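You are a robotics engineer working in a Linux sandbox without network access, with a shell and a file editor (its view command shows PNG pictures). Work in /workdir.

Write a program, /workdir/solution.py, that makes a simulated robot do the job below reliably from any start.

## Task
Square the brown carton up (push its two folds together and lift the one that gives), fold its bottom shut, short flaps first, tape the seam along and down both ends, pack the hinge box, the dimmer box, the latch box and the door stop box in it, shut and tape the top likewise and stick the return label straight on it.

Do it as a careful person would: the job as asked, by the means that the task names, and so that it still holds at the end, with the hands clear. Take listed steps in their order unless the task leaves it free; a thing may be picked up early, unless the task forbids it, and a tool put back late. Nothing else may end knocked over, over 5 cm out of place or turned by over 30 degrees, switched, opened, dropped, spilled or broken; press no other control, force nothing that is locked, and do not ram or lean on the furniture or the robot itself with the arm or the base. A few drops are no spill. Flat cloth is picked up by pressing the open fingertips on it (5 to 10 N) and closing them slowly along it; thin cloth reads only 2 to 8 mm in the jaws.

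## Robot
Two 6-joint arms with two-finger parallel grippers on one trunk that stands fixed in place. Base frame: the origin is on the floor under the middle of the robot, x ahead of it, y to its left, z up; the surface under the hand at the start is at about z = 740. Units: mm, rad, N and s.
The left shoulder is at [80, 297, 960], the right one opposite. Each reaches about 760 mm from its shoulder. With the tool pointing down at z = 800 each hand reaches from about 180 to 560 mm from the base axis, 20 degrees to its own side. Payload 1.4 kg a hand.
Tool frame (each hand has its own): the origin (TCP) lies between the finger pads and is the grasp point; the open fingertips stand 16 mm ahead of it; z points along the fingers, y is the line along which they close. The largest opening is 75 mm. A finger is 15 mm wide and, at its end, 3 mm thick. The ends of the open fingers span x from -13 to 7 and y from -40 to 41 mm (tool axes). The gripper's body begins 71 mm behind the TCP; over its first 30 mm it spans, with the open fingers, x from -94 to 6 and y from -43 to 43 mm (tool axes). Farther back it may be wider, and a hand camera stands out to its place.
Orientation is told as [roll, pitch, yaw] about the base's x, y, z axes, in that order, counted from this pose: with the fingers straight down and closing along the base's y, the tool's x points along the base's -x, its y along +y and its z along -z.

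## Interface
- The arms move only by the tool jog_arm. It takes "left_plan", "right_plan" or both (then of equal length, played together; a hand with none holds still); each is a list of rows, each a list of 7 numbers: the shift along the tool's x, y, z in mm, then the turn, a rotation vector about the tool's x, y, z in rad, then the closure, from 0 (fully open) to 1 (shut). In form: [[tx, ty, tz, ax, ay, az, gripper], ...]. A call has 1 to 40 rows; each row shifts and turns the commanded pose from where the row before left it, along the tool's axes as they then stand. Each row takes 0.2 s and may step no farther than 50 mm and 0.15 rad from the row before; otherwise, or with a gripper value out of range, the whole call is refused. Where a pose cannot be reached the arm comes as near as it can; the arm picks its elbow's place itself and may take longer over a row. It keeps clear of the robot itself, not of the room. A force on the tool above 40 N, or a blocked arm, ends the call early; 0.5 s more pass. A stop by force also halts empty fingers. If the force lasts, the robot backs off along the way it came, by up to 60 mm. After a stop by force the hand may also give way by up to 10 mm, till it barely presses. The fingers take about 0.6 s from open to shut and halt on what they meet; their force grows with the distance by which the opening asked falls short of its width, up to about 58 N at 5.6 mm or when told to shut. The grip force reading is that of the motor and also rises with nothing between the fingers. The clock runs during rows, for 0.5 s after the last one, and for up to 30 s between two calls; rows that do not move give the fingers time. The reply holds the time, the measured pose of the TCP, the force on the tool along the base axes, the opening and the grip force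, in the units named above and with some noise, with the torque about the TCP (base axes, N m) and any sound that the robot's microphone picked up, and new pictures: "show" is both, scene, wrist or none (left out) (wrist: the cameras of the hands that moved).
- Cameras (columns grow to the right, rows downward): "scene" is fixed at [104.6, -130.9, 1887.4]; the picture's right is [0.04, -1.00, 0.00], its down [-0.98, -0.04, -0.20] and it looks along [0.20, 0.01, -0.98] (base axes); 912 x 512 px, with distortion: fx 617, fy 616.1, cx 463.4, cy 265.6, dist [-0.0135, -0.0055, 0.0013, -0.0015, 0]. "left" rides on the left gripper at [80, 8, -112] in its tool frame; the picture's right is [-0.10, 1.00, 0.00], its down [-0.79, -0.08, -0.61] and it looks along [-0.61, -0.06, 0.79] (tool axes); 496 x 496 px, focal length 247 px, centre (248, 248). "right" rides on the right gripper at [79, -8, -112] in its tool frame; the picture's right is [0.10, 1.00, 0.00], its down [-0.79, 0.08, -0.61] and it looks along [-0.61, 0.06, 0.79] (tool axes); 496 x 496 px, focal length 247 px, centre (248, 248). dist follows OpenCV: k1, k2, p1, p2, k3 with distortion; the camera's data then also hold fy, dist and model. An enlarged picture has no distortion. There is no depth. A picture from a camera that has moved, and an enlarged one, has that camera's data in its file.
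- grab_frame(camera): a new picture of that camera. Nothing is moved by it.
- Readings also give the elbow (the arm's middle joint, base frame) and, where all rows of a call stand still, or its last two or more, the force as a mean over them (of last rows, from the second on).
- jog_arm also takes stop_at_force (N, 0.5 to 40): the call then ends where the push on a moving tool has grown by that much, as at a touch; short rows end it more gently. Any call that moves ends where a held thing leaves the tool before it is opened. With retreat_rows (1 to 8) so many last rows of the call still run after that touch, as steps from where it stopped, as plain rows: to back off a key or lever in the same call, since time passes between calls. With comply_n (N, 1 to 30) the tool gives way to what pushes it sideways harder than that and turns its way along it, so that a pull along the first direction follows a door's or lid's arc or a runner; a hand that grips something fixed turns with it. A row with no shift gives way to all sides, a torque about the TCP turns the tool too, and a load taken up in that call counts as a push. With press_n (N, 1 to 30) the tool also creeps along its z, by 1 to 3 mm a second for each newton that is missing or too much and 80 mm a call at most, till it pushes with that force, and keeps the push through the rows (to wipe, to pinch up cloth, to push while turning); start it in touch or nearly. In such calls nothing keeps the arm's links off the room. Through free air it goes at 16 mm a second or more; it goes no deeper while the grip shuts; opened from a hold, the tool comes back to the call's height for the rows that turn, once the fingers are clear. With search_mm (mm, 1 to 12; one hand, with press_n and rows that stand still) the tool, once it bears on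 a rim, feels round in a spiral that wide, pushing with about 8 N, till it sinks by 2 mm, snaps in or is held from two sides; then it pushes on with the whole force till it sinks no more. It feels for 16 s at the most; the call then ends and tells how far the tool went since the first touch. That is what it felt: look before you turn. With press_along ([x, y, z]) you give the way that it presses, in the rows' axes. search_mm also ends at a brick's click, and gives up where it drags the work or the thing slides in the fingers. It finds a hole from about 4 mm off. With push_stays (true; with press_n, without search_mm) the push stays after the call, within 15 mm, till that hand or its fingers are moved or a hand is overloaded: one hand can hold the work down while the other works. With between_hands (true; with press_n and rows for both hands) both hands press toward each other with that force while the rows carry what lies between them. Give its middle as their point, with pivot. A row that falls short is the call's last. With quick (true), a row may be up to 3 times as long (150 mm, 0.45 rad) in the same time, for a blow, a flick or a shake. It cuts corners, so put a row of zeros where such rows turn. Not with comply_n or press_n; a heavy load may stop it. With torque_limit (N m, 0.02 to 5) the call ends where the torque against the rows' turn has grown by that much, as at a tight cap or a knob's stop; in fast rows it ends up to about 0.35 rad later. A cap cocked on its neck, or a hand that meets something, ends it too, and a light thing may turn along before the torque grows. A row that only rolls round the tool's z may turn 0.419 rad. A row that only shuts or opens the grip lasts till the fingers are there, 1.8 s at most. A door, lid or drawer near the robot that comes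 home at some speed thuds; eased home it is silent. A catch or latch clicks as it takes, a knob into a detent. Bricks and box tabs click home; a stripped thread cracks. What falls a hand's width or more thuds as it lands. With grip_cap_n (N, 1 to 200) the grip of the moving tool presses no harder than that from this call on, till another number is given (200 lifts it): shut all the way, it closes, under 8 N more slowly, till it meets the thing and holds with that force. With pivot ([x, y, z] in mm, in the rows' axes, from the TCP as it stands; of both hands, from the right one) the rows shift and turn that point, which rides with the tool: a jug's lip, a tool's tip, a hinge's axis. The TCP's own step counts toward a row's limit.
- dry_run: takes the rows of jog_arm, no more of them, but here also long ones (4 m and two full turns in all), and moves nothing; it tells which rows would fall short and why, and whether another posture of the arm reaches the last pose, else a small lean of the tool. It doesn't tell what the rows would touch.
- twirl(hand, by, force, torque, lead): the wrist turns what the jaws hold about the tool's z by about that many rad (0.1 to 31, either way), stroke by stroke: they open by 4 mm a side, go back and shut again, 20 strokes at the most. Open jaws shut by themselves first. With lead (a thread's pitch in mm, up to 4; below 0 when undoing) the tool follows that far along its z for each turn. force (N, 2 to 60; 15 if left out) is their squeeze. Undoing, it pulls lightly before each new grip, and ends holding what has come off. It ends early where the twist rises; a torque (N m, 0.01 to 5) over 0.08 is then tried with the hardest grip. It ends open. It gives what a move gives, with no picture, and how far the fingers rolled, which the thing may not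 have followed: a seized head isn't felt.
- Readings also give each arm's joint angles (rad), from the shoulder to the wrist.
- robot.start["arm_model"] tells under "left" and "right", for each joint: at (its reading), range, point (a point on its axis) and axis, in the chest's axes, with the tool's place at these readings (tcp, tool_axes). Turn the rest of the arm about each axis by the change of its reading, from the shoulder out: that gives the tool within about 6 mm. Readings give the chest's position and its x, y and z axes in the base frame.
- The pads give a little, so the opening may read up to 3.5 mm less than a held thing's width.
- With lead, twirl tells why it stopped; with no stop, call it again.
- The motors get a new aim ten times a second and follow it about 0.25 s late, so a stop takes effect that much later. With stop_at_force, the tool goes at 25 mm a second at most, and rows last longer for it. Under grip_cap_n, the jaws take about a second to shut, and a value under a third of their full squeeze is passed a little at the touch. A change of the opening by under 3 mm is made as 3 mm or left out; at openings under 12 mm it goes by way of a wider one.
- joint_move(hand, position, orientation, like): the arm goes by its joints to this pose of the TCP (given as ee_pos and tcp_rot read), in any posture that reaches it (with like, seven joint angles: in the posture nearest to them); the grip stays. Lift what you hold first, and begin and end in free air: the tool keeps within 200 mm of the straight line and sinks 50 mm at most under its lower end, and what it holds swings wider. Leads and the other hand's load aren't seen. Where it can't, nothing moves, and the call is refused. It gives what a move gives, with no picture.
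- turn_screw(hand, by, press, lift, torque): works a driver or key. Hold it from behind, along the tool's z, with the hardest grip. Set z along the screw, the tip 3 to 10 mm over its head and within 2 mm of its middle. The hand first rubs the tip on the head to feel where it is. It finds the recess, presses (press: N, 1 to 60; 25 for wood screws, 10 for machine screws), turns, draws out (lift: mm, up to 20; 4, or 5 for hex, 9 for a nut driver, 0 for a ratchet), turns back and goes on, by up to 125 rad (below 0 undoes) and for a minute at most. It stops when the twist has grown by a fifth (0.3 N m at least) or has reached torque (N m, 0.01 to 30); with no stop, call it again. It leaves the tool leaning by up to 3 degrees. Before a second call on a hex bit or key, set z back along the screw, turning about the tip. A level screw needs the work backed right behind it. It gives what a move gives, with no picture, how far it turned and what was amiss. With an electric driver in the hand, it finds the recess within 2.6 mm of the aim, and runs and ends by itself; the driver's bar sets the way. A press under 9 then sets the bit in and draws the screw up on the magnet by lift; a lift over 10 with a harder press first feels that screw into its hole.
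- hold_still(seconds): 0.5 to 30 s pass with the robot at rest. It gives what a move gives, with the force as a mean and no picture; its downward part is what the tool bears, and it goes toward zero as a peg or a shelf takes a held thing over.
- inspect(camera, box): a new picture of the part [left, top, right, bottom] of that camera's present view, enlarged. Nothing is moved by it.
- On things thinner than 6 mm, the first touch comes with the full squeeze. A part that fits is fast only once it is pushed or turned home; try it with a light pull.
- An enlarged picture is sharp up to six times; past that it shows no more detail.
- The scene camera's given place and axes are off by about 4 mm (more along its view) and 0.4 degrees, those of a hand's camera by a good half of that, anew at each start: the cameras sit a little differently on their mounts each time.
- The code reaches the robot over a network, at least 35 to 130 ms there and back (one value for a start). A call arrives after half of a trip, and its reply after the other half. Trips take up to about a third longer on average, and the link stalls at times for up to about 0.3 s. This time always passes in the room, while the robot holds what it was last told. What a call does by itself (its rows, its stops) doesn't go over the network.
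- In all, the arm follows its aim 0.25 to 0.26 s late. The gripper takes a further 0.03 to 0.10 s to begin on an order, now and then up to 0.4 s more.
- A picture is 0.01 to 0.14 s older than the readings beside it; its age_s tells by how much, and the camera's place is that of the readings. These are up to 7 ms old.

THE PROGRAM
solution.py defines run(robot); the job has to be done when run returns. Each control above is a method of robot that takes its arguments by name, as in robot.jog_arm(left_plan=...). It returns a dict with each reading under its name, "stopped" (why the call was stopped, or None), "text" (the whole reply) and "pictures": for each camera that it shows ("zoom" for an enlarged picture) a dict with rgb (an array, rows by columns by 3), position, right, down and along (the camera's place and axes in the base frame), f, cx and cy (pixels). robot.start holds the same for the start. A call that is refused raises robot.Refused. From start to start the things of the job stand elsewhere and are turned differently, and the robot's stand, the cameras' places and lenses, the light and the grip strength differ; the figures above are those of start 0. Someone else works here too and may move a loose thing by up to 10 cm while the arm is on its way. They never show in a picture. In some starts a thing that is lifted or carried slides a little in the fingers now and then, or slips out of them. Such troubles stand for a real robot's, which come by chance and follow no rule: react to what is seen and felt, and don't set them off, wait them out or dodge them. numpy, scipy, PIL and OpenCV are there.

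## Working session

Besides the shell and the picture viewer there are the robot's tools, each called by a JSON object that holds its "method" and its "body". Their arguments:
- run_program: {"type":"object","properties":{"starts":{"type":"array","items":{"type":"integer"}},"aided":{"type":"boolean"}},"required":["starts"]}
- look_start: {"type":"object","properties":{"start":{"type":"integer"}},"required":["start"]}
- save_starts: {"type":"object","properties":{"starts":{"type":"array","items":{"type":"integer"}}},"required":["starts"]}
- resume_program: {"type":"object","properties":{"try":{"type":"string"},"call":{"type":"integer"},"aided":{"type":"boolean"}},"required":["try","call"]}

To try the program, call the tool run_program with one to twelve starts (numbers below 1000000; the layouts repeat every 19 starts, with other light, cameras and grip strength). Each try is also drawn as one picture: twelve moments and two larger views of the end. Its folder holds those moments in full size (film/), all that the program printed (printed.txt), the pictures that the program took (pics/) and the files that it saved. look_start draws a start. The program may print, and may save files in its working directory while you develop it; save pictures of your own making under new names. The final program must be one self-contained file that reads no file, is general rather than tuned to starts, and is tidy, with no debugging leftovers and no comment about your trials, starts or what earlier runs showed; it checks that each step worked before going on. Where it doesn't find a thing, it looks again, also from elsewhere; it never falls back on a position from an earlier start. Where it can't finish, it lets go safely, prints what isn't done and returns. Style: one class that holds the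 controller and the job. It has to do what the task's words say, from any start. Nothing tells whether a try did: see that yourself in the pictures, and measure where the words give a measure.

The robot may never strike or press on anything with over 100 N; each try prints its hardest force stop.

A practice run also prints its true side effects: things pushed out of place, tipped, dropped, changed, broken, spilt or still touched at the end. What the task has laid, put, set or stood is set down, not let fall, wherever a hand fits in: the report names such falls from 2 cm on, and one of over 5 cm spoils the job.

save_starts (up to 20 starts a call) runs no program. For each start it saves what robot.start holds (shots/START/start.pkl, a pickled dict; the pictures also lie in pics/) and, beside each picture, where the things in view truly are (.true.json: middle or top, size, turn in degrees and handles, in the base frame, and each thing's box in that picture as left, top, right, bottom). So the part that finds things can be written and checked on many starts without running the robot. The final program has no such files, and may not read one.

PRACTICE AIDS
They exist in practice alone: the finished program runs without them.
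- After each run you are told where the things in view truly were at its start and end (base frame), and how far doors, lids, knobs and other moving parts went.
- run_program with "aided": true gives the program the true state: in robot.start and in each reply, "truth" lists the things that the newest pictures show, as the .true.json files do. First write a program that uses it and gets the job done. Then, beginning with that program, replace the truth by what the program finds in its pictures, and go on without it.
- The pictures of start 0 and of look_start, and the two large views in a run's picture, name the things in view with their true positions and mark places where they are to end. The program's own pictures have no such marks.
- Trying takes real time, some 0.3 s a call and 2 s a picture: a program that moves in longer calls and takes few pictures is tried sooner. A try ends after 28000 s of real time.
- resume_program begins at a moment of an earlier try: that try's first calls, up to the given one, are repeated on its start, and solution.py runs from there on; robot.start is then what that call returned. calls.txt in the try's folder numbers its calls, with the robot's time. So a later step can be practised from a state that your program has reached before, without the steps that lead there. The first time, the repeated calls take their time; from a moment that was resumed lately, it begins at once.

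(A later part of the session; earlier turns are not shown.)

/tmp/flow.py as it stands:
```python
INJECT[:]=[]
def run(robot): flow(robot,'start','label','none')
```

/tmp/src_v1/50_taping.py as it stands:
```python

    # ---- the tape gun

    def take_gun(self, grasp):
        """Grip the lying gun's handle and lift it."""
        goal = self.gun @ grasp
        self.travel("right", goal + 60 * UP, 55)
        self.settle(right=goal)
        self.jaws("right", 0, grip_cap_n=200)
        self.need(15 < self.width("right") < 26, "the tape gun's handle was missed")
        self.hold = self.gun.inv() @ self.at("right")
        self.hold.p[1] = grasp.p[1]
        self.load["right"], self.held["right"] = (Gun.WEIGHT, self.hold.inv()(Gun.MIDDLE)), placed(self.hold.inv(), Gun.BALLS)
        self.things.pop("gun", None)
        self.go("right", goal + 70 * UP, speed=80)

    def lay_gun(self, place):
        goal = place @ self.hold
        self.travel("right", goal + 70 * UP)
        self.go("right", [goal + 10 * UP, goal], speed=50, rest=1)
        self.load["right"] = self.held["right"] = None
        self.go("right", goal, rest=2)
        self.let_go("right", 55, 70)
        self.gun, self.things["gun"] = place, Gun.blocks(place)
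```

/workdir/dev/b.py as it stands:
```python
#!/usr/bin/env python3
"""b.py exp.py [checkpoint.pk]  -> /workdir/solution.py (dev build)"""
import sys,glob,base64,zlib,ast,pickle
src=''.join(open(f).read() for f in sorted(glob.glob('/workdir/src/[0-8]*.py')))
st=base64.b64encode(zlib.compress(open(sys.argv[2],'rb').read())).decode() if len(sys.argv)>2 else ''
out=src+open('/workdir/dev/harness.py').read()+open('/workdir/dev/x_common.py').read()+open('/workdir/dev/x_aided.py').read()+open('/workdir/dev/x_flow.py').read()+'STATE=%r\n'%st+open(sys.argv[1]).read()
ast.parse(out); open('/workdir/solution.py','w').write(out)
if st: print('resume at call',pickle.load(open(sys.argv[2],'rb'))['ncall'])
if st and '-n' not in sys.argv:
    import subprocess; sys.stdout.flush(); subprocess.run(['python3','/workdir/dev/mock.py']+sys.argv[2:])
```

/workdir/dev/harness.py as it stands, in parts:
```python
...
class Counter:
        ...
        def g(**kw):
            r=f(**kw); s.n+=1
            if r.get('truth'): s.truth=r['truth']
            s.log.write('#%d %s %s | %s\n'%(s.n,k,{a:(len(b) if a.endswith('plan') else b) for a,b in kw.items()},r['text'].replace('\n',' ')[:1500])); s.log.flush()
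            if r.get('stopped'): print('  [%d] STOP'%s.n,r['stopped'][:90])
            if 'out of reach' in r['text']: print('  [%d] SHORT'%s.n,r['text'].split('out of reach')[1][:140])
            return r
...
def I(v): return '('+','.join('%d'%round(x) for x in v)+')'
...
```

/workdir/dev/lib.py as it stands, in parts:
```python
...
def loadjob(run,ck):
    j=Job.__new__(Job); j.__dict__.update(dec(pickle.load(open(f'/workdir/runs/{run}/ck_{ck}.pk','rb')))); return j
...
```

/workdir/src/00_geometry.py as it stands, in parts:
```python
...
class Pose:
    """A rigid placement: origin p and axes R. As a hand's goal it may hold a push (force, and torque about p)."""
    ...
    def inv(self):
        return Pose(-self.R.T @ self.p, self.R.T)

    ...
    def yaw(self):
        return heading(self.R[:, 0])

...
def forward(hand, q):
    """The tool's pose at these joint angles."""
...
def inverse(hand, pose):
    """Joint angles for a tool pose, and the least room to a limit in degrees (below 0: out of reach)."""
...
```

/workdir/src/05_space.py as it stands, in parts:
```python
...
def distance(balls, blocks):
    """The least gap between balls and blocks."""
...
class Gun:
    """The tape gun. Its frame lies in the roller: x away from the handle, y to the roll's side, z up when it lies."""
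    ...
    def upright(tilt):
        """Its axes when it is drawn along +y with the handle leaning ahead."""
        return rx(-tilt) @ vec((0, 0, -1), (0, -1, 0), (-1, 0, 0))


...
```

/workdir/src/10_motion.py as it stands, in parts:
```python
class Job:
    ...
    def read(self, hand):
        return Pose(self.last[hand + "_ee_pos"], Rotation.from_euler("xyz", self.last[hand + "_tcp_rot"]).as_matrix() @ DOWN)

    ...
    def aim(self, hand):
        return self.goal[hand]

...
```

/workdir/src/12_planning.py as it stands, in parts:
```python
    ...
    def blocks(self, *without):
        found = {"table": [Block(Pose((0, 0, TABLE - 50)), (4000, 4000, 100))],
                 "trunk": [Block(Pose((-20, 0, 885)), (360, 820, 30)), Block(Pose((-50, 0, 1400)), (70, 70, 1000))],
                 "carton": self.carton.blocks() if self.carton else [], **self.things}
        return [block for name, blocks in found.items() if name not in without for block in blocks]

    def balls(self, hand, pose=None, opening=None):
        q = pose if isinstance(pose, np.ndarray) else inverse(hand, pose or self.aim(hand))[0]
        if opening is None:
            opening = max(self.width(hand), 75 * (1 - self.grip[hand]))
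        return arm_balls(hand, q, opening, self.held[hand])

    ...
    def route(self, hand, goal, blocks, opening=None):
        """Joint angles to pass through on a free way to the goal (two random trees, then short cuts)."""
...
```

View /tmp/m.png

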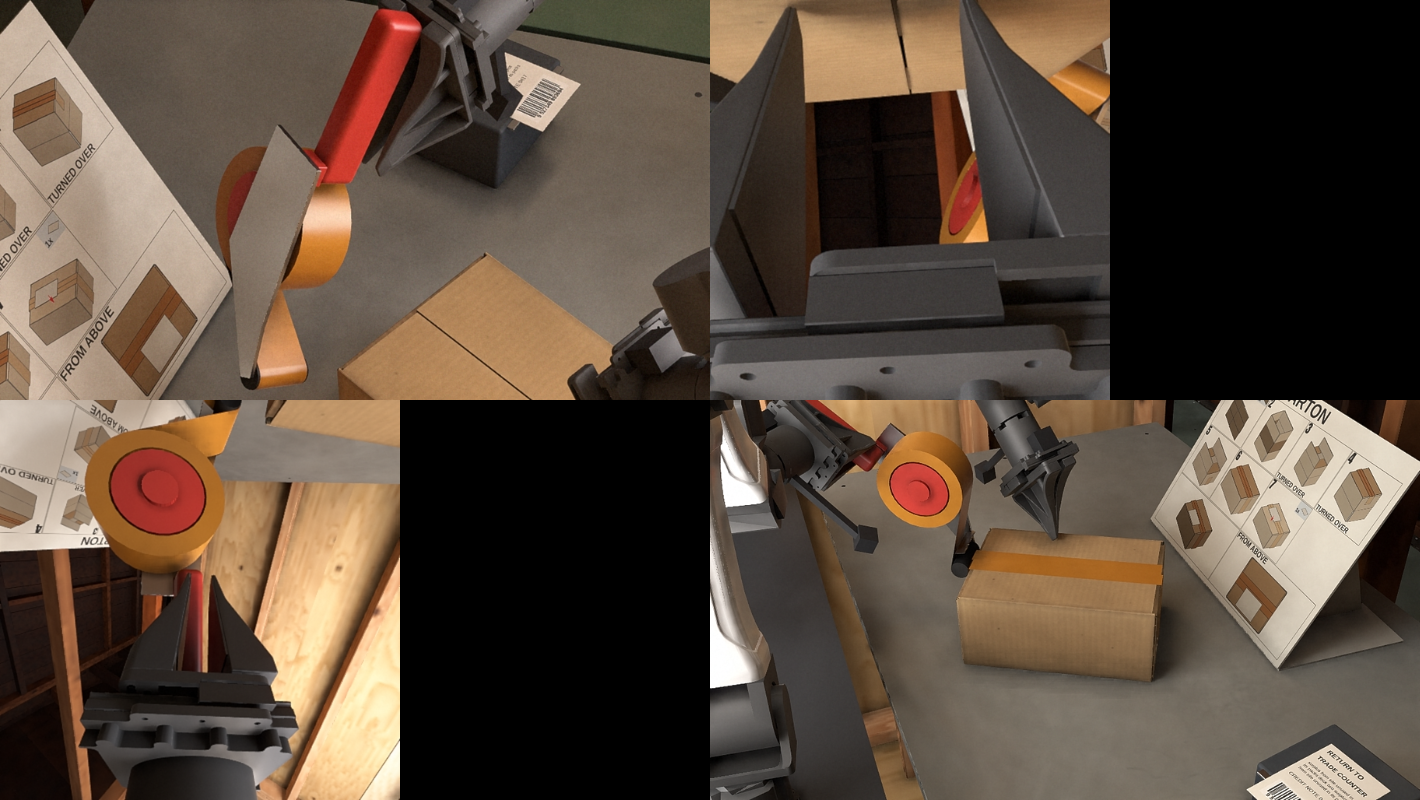

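```bash
cd /workdir && for r in runs/08[78]*; do echo -n "${r#runs/} "; grep -E "roll (-60|60|108) 64|roll 140.5 40|roll 131.5 (24|8) " $r/notes.txt | sed -E 's/.*\[ *([-0-9.]+) +([-0-9.]+) +([-0-9.]+) *\].*/\2,\3/; s/\.[0-9]*//g' | head -10| tr '\n' ' '; echo; done; grep -E '^#(68[6-9]|69[0-3]) ' runs/088_start24/log.txt | sed -E 's/left_ee.*right_ee/ right_ee/; s/right_ft.*right_grip_w/w/; s/right_joint.*chest axes: [^a-z]*//' | cut -c1-260; python3 - <<'EOF'
exec(open('dev/lib.py').read())
j=loadjob('088_start24','c691'); j.note=lambda *a:0
print({k:I([*v.p[:2],v.yaw()]) for k,v in j.spots.items() if k in('gun','label')})
goal=j.carton.pose @ Pose((0,-155.5,20),Gun.upright(5))@Gun.LYING.inv()@j.hold['right']
qs=[inverse('right',j.aim('right'))[0]]+j.route('right',goal,j.blocks())
for a,b in zip(qs,qs[1:]):
    print('seg')
    for t in np.linspace(0,1,6):
        q=a+t*(b-a); p=forward('right',q); B=j.balls('right',q); g=p@j.hold['right'].inv()@Gun.LYING
        print(I(np.degrees(q)),'roller',I(g.p),'roll',I(g(-105,60,0)),'butt',I(g(-290,34,0)),'up',I(10*g.R[:,2]),'feeder %.0f'%distance(B,j.things['label']))
EOF
```

```text
087_start19 57,64 111,63 140,36 132,28 133,12 61,63 105,64 141,40 130,26 130,10 
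087_start20 67,63 108,63 141,39 128,24 128,8 61,62 106,63 139,40 129,26 129,10 
087_start21 59,64 106,64 141,39 127,26 127,11 60,62 108,63 140,42 128,24 128,8 
087_start22 58,62 105,64 142,39 129,29 130,9 61,62 107,63 139,42 131,25 131,10 
087_start23 58,59 107,59 140,41 126,25 126,8 61,59 108,60 140,40 126,26 126,10 
087_start24 59,65 105,64 142,38 124,26 125,8 
087_start25 60,64 106,64 139,39 129,26 129,9 62,62 108,63 140,41 128,25 128,9 
087_start26 65,64 108,64 141,40 126,26 127,11 63,63 106,63 141,40 128,23 128,8 
087_start27 60,62 106,63 140,41 128,26 128,10 65,61 108,61 140,42 130,27 130,10 
087_start28 
088_start24 60,63 106,63 141,38 130,25 130,8 
088_start28 
088_start29 58,60 107,61 140,41 119,27 120,7 59,62 107,62 140,40 123,25 124,8 
088_start31 60,62 110,62 140,46 133,45 135,43 60,61 106,61 141,41 134,26 135,11 
088_start32 68,63 109,63 140,39 125,25 126,9 58,62 113,62 139,42 127,24 127,10 
088_start33 60,64 107,64 142,39 130,28 131,10 62,63 108,64 141,40 131,27 131,10 
088_start34 
088_start35 59,65 105,65 142,38 131,27 131,10 59,65 107,65 141,39 132,17 132,9 
088_start36 66,61 109,61 139,41 127,26 128,9 63,62 111,62 139,41 128,24 128,8 
088_start37 
#686 jog_arm {'right_plan': 4} | time: 887.6  right_ee_pos: [402.0, -304.8, 802.0] right_tcp_rot: [-0.005, 0.258, -2.096] right_force: [0.3, 0.0, 3.5] width: 55.0 right_grasp_force: 0.1 
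#687 jog_arm {'right_plan': 5} | time: 889.2  right_ee_pos: [402.0, -304.6, 765.9] right_tcp_rot: [-0.007, 0.259, -2.096] right_force: [-0.5, 0.0, 0.8] width: 55.0 right_grasp_force: 0.1 
#688 jog_arm {'right_plan': 7, 'grip_cap_n': 200} | time: 891.6  right_ee_pos: [401.9, -304.5, 765.6] right_tcp_rot: [-0.006, 0.26, -2.096] right_force: [-0.1, 0.3, 2.2] right_mean force: [0.19, 0.3, 0.3] width: 21.8 right_grasp_force: 59.8 
#689 jog_arm {'right_plan': 7} | time: 893.6  right_ee_pos: [402.7, -303.1, 823.4] right_tcp_rot: [-0.009, 0.274, -2.096] right_force: [1.8, -0.4, -5.7] right_mean force: [-0.23, 0.23, -5.17] width: 21.4 right_grasp_force: 60.2 
#690 inspect {'camera': 'scene', 'box': [382, 83, 642, 344]} | 1.96 times; it has an f, cx and cy of its own
#691 grab_frame {'camera': 'left'} | taken
#692 jog_arm {'right_plan': 28} | time: 900.5  right_ee_pos: [596.0, -63.8, 981.5] right_tcp_rot: [-0.155, -1.255, 1.161] right_force: [-0.3, 1.0, -3.3] width: 14.4 right_grasp_force: 60.2 
#693 inspect {'camera': 'scene', 'box': [362, 40, 527, 205]} | 3.09 times; it has an f, cx and cy of its own
{'gun': '(422,-222,60)', 'label': '(532,-355,-10)'}
seg
(-14,20,123,33,76,107) roller (527,-162,829) roll (422,-222,829) butt (351,-395,829) up (0,0,10) feeder 49
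(-14,20,122,32,76,106) roller (532,-161,834) roll (428,-223,832) butt (359,-396,831) up (0,0,10) feeder 46
(-14,20,122,31,76,105) roller (537,-160,840) roll (434,-223,836) butt (367,-397,835) up (-1,0,10) feeder 43
(-14,20,121,31,76,105) roller (542,-159,846) roll (440,-223,839) butt (376,-399,838) up (-1,0,10) feeder 40
(-14,20,120,30,76,104) roller (547,-158,853) roll (446,-224,843) butt (384,-400,841) up (-1,0,10) feeder 35
(-14,20,119,29,75,104) roller (552,-157,859) roll (452,-224,847) butt (392,-401,845) up (-1,0,10) feeder 31
seg
(-14,20,119,29,75,104) roller (552,-157,859) roll (452,-224,847) butt (392,-401,845) up (-1,0,10) feeder 31
(-11,21,114,21,72,86) roller (537,-107,896) roll (471,-205,868) butt (474,-391,875) up (-4,0,9) feeder 43
(-8,23,108,13,68,69) roller (514,-78,908) roll (492,-194,882) butt (548,-368,922) up (-7,0,7) feeder 69
(-5,24,103,5,65,52) roller (504,-71,900) roll (522,-190,894) butt (605,-332,984) up (-8,-2,5) feeder 72
(-2,26,97,-3,61,35) roller (521,-81,883) roll (565,-189,912) butt (639,-286,1054) up (-9,-3,3) feeder 94
(1,27,92,-11,57,18) roller (570,-98,878) roll (618,-186,946) butt (649,-236,1123) up (-9,-5,0) feeder 126
seg
(1,27,92,-11,57,18) roller (570,-98,878) roll (618,-186,946) butt (649,-236,1123) up (-9,-5,0) feeder 126
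(2,27,92,-11,57,14) roller (570,-97,869) roll (620,-180,942) butt (646,-220,1123) up (-9,-5,0) feeder 129
(3,28,91,-12,56,10) roller (571,-96,860) roll (621,-173,939) butt (643,-204,1122) up (-8,-5,0) feeder 133
(4,28,91,-12,55,6) roller (572,-96,852) roll (624,-166,936) butt (639,-188,1121) up (-8,-6,0) feeder 137
(5,29,91,-12,54,3) roller (575,-94,845) roll (626,-159,934) butt (635,-172,1120) up (-8,-6,0) feeder 137
(6,29,91,-12,53,-1) roller (578,-93,838) roll (628,-151,932) butt (630,-156,1119) up (-7,-7,0) feeder 135
seg
(6,29,91,-12,53,-1) roller (578,-93,838) roll (628,-151,932) butt (630,-156,1119) up (-7,-7,0) feeder 135
(8,30,91,-12,52,-4) roller (579,-88,832) roll (628,-140,929) butt (624,-138,1116) up (-7,-7,0) feeder 134
(9,30,91,-12,52,-8) roller (580,-83,826) roll (628,-129,927) butt (617,-120,1113) up (-7,-7,0) feeder 134
(10,30,91,-12,51,-11) roller (581,-78,821) roll (628,-117,925) butt (609,-103,1110) up (-6,-8,0) feeder 135
(12,31,90,-12,50,-15) roller (583,-71,816) roll (628,-105,923) butt (601,-86,1107) up (-6,-8,0) feeder 137
(13,31,90,-12,49,-18) roller (585,-65,812) roll (628,-92,922) butt (593,-69,1104) up (-5,-8,0) feeder 140
```

```bash
cd /workdir && ls && wc -l src/* && cat dev/f.sh && cat dev/clean.py
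```

```text
dev
pics
runs
shots
solution.py
src
start0
   185 src/00_geometry.py
   183 src/05_space.py
   169 src/07_vision.py
   207 src/10_motion.py
   148 src/12_planning.py
   131 src/20_calibration.py
   160 src/22_seeing.py
    96 src/25_handling.py
    56 src/28_layout.py
   127 src/30_squaring.py
    79 src/40_turning.py
   202 src/45_folding.py
   163 src/50_taping.py
   130 src/60_packing.py
   113 src/70_label.py
    82 src/80_job.py
     4 src/90_run.py
  2235 total
#!/bin/bash
# f.sh run from to [verbose steps] [-n];  INJ="'near 56B','yawT'" injects faults
echo "INJECT[:]=[$INJ]
def run(robot): flow(robot,'$2','$3','${4:-all}')" > /tmp/flow.py
if [ $2 = start ]; then python3 /workdir/dev/b.py /tmp/flow.py; else
python3 /workdir/dev/b.py /tmp/flow.py /workdir/runs/$1*/ck_$2.pk $5 | grep -v '^# '; fi
import glob,re,ast
src=''.join(open(f).read() for f in sorted(glob.glob('/workdir/src/*.py')))
src=re.sub(r'(?m)^ *self\.note\(.*\)\n','',src); src=re.sub(r'\n{4,}','\n\n\n',src); ast.parse(src); assert 'note(' not in src
open('/workdir/solution.py','w').write(src); print(src.count('\n'),'lines')
```

```bash
cd /workdir && cat src/50_taping.py src/80_job.py
```

```text
    # ---- the tape gun

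    def move_gun(self, spot, grasp):
        def step():
            if self.carried["right"] or self.take("right", "gun", grasp):
                self.set_down("right", spot)
                self.find("gun")

        self.repeat(step, lambda: self.spots["gun"].off(spot, 120) < 28 and not self.carried["right"], "moving the tape gun", ["right"])

    def gun_rest(self):
        """A place where the gun lies turned so that the hand can grip it both ways round."""
        blocks = self.blocks("table", "gun") + self.zone[3:]

        def rating(spot, beat):
            place = spot @ Gun.LYING
            worst = min(self.on_table(spot.p) - 30, self.on_table(place.p), *[distance(placed(place + up * UP, Gun.BALLS), blocks) - 6 for up in (0, 45)])
            way = [spot @ grasp + up * UP for grasp in (Gun.BACKHAND, Gun.FOREHAND) for up in (0, 75)] if worst > beat else []
            return min(worst, self.rate("right", way, blocks, 55, beat=beat))

        places = [spot_at(x, y, yaw) for x, y, yaw in
                  sorted(product(range(220, 640, 20), range(-620, -150, 20), range(-110, 131, 10)), key=lambda o: np.hypot(o[0] - 350, o[1] + 300))]
        place, room = self.best(places, rating, 14)
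        self.note("rest", place.p, place.yaw(), room)
        self.need(room > 0, "there is no room to turn the tape gun")
        return place

    def plan_stroke(self, carton, hold, blocks):
        """The gun's tilt down the last wall, the left hand's pose that steadies the carton meanwhile, and their rating."""
        hold = Gun.LYING.inv() @ hold
        kept, self.held["right"] = self.held["right"], placed(hold.inv(), Gun.BALLS)
        found = []
        for tilt in (46, 58, 70):
            way = [carton @ Pose((0, y, z), Gun.upright(t)) @ hold for y, z, t in ((-150, 10, 5), (-135, 70, 5), (142, 70, tilt), (142, 12, tilt))]
            other = np.vstack([self.balls("right", pose, 20) for pose in way[2:]])
            poses = (tip_at(carton(66, y, Carton.HALF[2] + 3), pointing(bearing, dip, roll))
                     for dip, roll, y, bearing in product((48, 36, 26), (0, -45, -90), (20, 70, -30), (-85, -100, -70)))
            steady, rating = self.best(poses, lambda p, beat: self.rate("left", [p], blocks, 0, other, beat=beat), 15)
            found.append((tilt, steady, min(rating, self.rate("right", way, blocks, 20))))
            if found[-1][2] >= 15:
                break
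        self.held["right"] = kept
        return max(found, key=lambda plan: plan[2])

    def find_seam(self):
        """Measure the shut carton, and set it true by the dark line between its flaps."""
        views = self.views_of(self.carton.pose.p, 260)
        self.find_carton(views)
        lines = vec([[(x, y, self.carton.height + Carton.HALF[2]) for y in range(-110, 111, 4)] for x in (-5, 0, 5)])

        def turned(x, turn):
            return self.carton.spot @ Pose((x + 94 * sin(turn), 0, 0), rz(turn))

        def darkness(change, _):
            pixels, seen = views[0].sees(turned(*change)(lines))
            shade = np.log(views[0].sample(pixels, views[0].rgb).mean(2) + 8.0)
            return np.mean(seen.all(0) * np.clip(shade[::2].min(0) - shade[1], 0, 0.5))

        (x, turn), dark = self.best(product(range(-14, 15), np.arange(-7, 7.5, 0.5)), darkness, 1)
        self.note("seam", x, turn, 100 * dark)
        if dark > 0.06:
            self.put_carton(self.carton.moved(turned(x / 3, turn)))

    def tape(self):
        """Draw the gun up the right end, along the seam and down the left end, while the left hand holds the carton."""
        self.find_seam()
        carton = self.carton.pose
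        holder = [self.resting("left"), 18.0]
        last_tilt, steady, _ = self.plan_stroke(carton, self.hold["right"], self.blocks("carton"))
        wall, top = Carton.HALF[1] + Gun.ROLLER - 4, Carton.HALF[2] + Gun.ROLLER

        def gun(y, z, tilt):
            return carton @ Pose((0, y, z), Gun.upright(tilt)) @ Gun.LYING.inv() @ self.hold["right"]

        def roll(y, z, tilt, ahead=0.0, up=0.0, free=None):
            force, self.point["right"] = carton.R @ vec(0, ahead, up), self.hold["right"].inv()(Gun.LYING.p)
            hold = holder[0].pushing(-holder[1] * UP - force * (0.5, 0.5, 0), holder[0](0, 0, 16))
            self.need(self.firm(right=gun(y, z, tilt).pushing(force, carton(0, y, z)), left=hold, cap=6,
                                free={"left": UP, **({"right": carton.R[:, free]} if free else {})}), "the tape gun was stopped")
            reached = carton.inv()(self.at("right")(self.point["right"]))
            self.note("roll", y, z, reached)
            self.need(norm(reached - (0, max(y, reached[1]), z)) < 34, "the tape gun was held back")
            return reached

        def along_wall(end, tilt, first, *heights):
            """If no tape is heard to run, the roller is off the seam's line, and it is tried a little to either side."""
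            nonlocal carton
            for turn in (0, 4, -8):
                carton = carton @ Pose((-end * 94 * sin(turn), 0, 0), rz(turn))
                steps, heard = [(gap, first, force) for gap, force in ((9, 0), (5, 0), (1, 2), (0, 5), (0, 6.5))], ""
                for gap, z, force in steps + [(0, z, 6) for z in heights]:
                    roll(end * (wall + gap), z, tilt, -end * force, -0.8 * end * (z != first), force and 1)
                    heard += self.last["text"]
                if re.search(r"heard:.*\brip", heard):
                    return
                self.note("silent", turn)
                roll(end * (wall + 9), heights[-1], tilt)
            raise Failed("the tape did not stick")

        self.travel("right", gun(-wall - 24, 20, 5))
        self.find_held("right")
        roll(-wall - 18, 6, 5)
        along_wall(-1, 5, 6, 15, 24, 33, 39)
        for z, force in ((42, 5), (43, 1.5), (54, 0.5), (66, 0)):
            roll(-wall, z, 5, force, 1, force and 1)
        any(roll(3 - wall, top + 6, 5, 0, 1)[2] > top + 2 for _ in range(4))
        roll(13 - wall, top + 5, 10)
        for n in range(8):  # the roller may stick at the edge and then jump ahead
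            passed = roll(-113, top + 2, 15, 0.4 * n)[1]
            if passed > -117:
                break
        for y, force in ((-113, 3), (-112, 7), (-98, 7), (-80, 7), (-60, 7), (-40, 7), (-20, 7), (0, 7)):
            passed = roll(np.clip(passed - 15, y, 0), top, 15, 0.1 * force, -force, 2)[1]
        self.ease("left")
        self.go("left", [holder[0], holder[0] + 35 * UP], speed=60)
        self.travel("left", steady + 30 * UP, 0)
        self.go("left", [steady, steady.pushing(-16 * UP, steady(0, 0, 16))], speed=60)
        holder[:] = self.resting("left"), 16.0
        for y in (0, 20, 40, 60, 80, 97, 108, 113):
            roll(y, top, np.interp(y, (0, 97), (20, last_tilt)), 0.7, -7, 2)
        roll(114, top + 2, last_tilt)
        roll(wall + 3, top + 3, last_tilt)
        roll(wall + 9, top - 8, last_tilt)
        along_wall(1, last_tilt, 40, 32, 24, 15, 8)
        roll(wall + 6, 8, 30, -3, 0, 1)  # the blade comes onto the tape
        roll(wall + 20, 25, 40)
        self.ease()
        self.move(left=[steady, steady + 35 * UP], right=gun(wall + 20, 90, 40), speed=80)
        self.point["right"] = vec(0, 0, 16)

    def taped(self):
        """Whether the flaps lie shut, with tape all along the seam and down both ends."""
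        if self.see_carton().upper.min() < 85:
            return False
        carton, (_, wall, top) = self.carton.pose, Carton.HALF
        strips = [(UP, [(0, y, top) for y in range(-110, 111, 20)])] + [
            (carton.R[:, 1] * end, [(0, end * wall, z) for z in (42, 34, 26, 20)]) for end in (1, -1)]
        for hand, (facing, strip) in zip(HANDS, strips[1:]):
            self.watch(hand, carton(strip[0]), facing=facing)
        views, bare = self.screened(self.views_of(carton.p, 200)), 0
        for facing, strip in strips:
            points, contrasts = carton(vec(strip)[:, None] + np.outer((-48, 48, -8, 8), (1, 0, 0))), [np.full(len(strip), np.nan)]
            for view in views:
                pixels, seen = view.sees(points)
                shades = np.log(view.sample(pixels, cv2.blur(view.rgb, (3, 3))) + 8.0)
                shades[~seen | (unit(view.pose.p - points) @ facing < 0.15)] = np.nan
                contrasts.append(np.fmax(*np.fmin.reduce(norm(shades[:, 2:, None] - shades[:, None, :2]), 2).T))
            self.note("tint", np.fmax.reduce(contrasts) * 100)
            bare += np.sum(np.fmax.reduce(contrasts) < 0.12)
        return bare < 2

    def seal(self):
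        """Shut the upper flaps and tape them."""
        try:
            self.press_shut()
            self.repeat(lambda: self.take("right", "gun", Gun.BACKHAND), lambda: self.carried["right"], "taking the tape gun", ["right"])
            self.tape()
        except Failed:
            self.carton, self.guesses = self.carton.sprung(), [self.carton] * int(self.carton.upper.min() > 85)
            raise
        self.guesses = [self.carton.sprung()]
        self.move_gun(self.rest, Gun.BACKHAND)

    # ---- the job

    def get_ready(self):
        self.find_all(self.survey())
        self.plan_spots()
        self.make_room()

    def make_room(self):
        """Move boxes out of the carton's way."""
        def in_the_way():
            return [name for name in self.loose() if distance(self.things[name][0].balls(), self.zone) < 12]

        self.repeat(lambda: self.shift_box(in_the_way()[0]), lambda: not in_the_way(), "making room", ["left"], 10)

    def open_carton(self):
        self.repeat(lambda: self.break_open() if self.carton.square < 12 else self.bend_over(), lambda: self.see_carton().square > 68,
                    "squaring the carton up", tries=6)

    def set_upright(self, spot, height):
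        self.repeat(lambda: self.stand_up(spot, height), lambda: self.see_carton().height, "standing the carton up")

    def bottom_up(self):
        self.rest = self.gun_rest()
        self.move_gun(self.rest, Gun.FOREHAND)
        self.set_upright(Pose(self.fold_spot.p, self.carton.spot.R), Carton.ON_FLAPS)

    def close(self):
        self.repeat(self.seal, self.taped, "shutting and taping", tries=4)

    def turn_over(self):
        """Lay the carton over and stand it up again, far enough in for its swinging foot to come down on the table."""
        spot = self.pack_spots[0]
        inward = np.clip(75 - self.on_table(spot(-Carton.HALF[0], 0, 0)), 10, min(60, 495 - spot.p[0]))
        self.repeat(lambda: self.topple(spot @ Pose((35, 0, 0))), lambda: not self.see_carton().height, "laying the carton over")
        self.set_upright(spot @ Pose((inward, 0, 0)), Carton.ON_BOTTOM)

    def centre_carton(self):
        spot = self.pack_spots[0]
        self.repeat(lambda: self.turn_carton(spot), lambda: self.carton.spot.off(spot, 100) < 42, "shifting the carton", ["left"])

    def pack(self):
        self.centre_carton()
        self.repeat(self.pack_next, lambda: not self.loose(), "packing", ["left"], 20)
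        self.centre_carton()

    def label(self):
        """Turn the carton so that the right hand can lay the label along the seam, and stick it on."""
        here, around = self.carton.spot, self.blocks("table", "trunk", "carton", *BOXES)
        spot, _ = self.best(self.spots_round(450, -25, 100, range(-45, 61, 15), range(-20, 81, 20)),
                            lambda spot, _: min(self.standing_room(here.toward(spot, t), around) for t in (0.3, 0.6, 1)), 16)
        self.repeat(lambda: self.swivel(spot), lambda: self.see_carton().spot.yaw() > 90, "turning the carton")
        self.repeat(self.stick_label, self.labelled, "sticking the label on", tries=3)

    def put_gun_back(self):
        self.move_gun(self.homes["gun"], Gun.FOREHAND)
        self.watch("right", self.carton.pose.p)

    def stages(self):
        return [("finding the things", self.get_ready), ("squaring the carton up", self.open_carton), ("standing it bottom up", self.bottom_up),
                ("shutting and taping the bottom", self.close), ("turning it over", self.turn_over), ("packing the boxes", self.pack),
                ("shutting and taping the top", self.close), ("putting the tape gun back", self.put_gun_back),
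                ("sticking the label on", self.label)]

    def run(self):
        """Do the job. If a stage can't be done, let go, put the gun back and tell what is left."""
        stages = self.stages()
        for n, (_, stage) in enumerate(stages):
            try:
                stage()
            except Failed as trouble:
                print("Stopped: %s. Not done: %s." % (trouble, "; ".join(what for what, _ in stages[n:])))
                return self.leave_off()
        print("The carton is packed, taped and labelled.")

    def leave_off(self):
        try:
            self.back_off(*HANDS)
            if self.homes:
                self.put_gun_back()
        except Failed as trouble:
            print("While clearing up, %s." % trouble)
```

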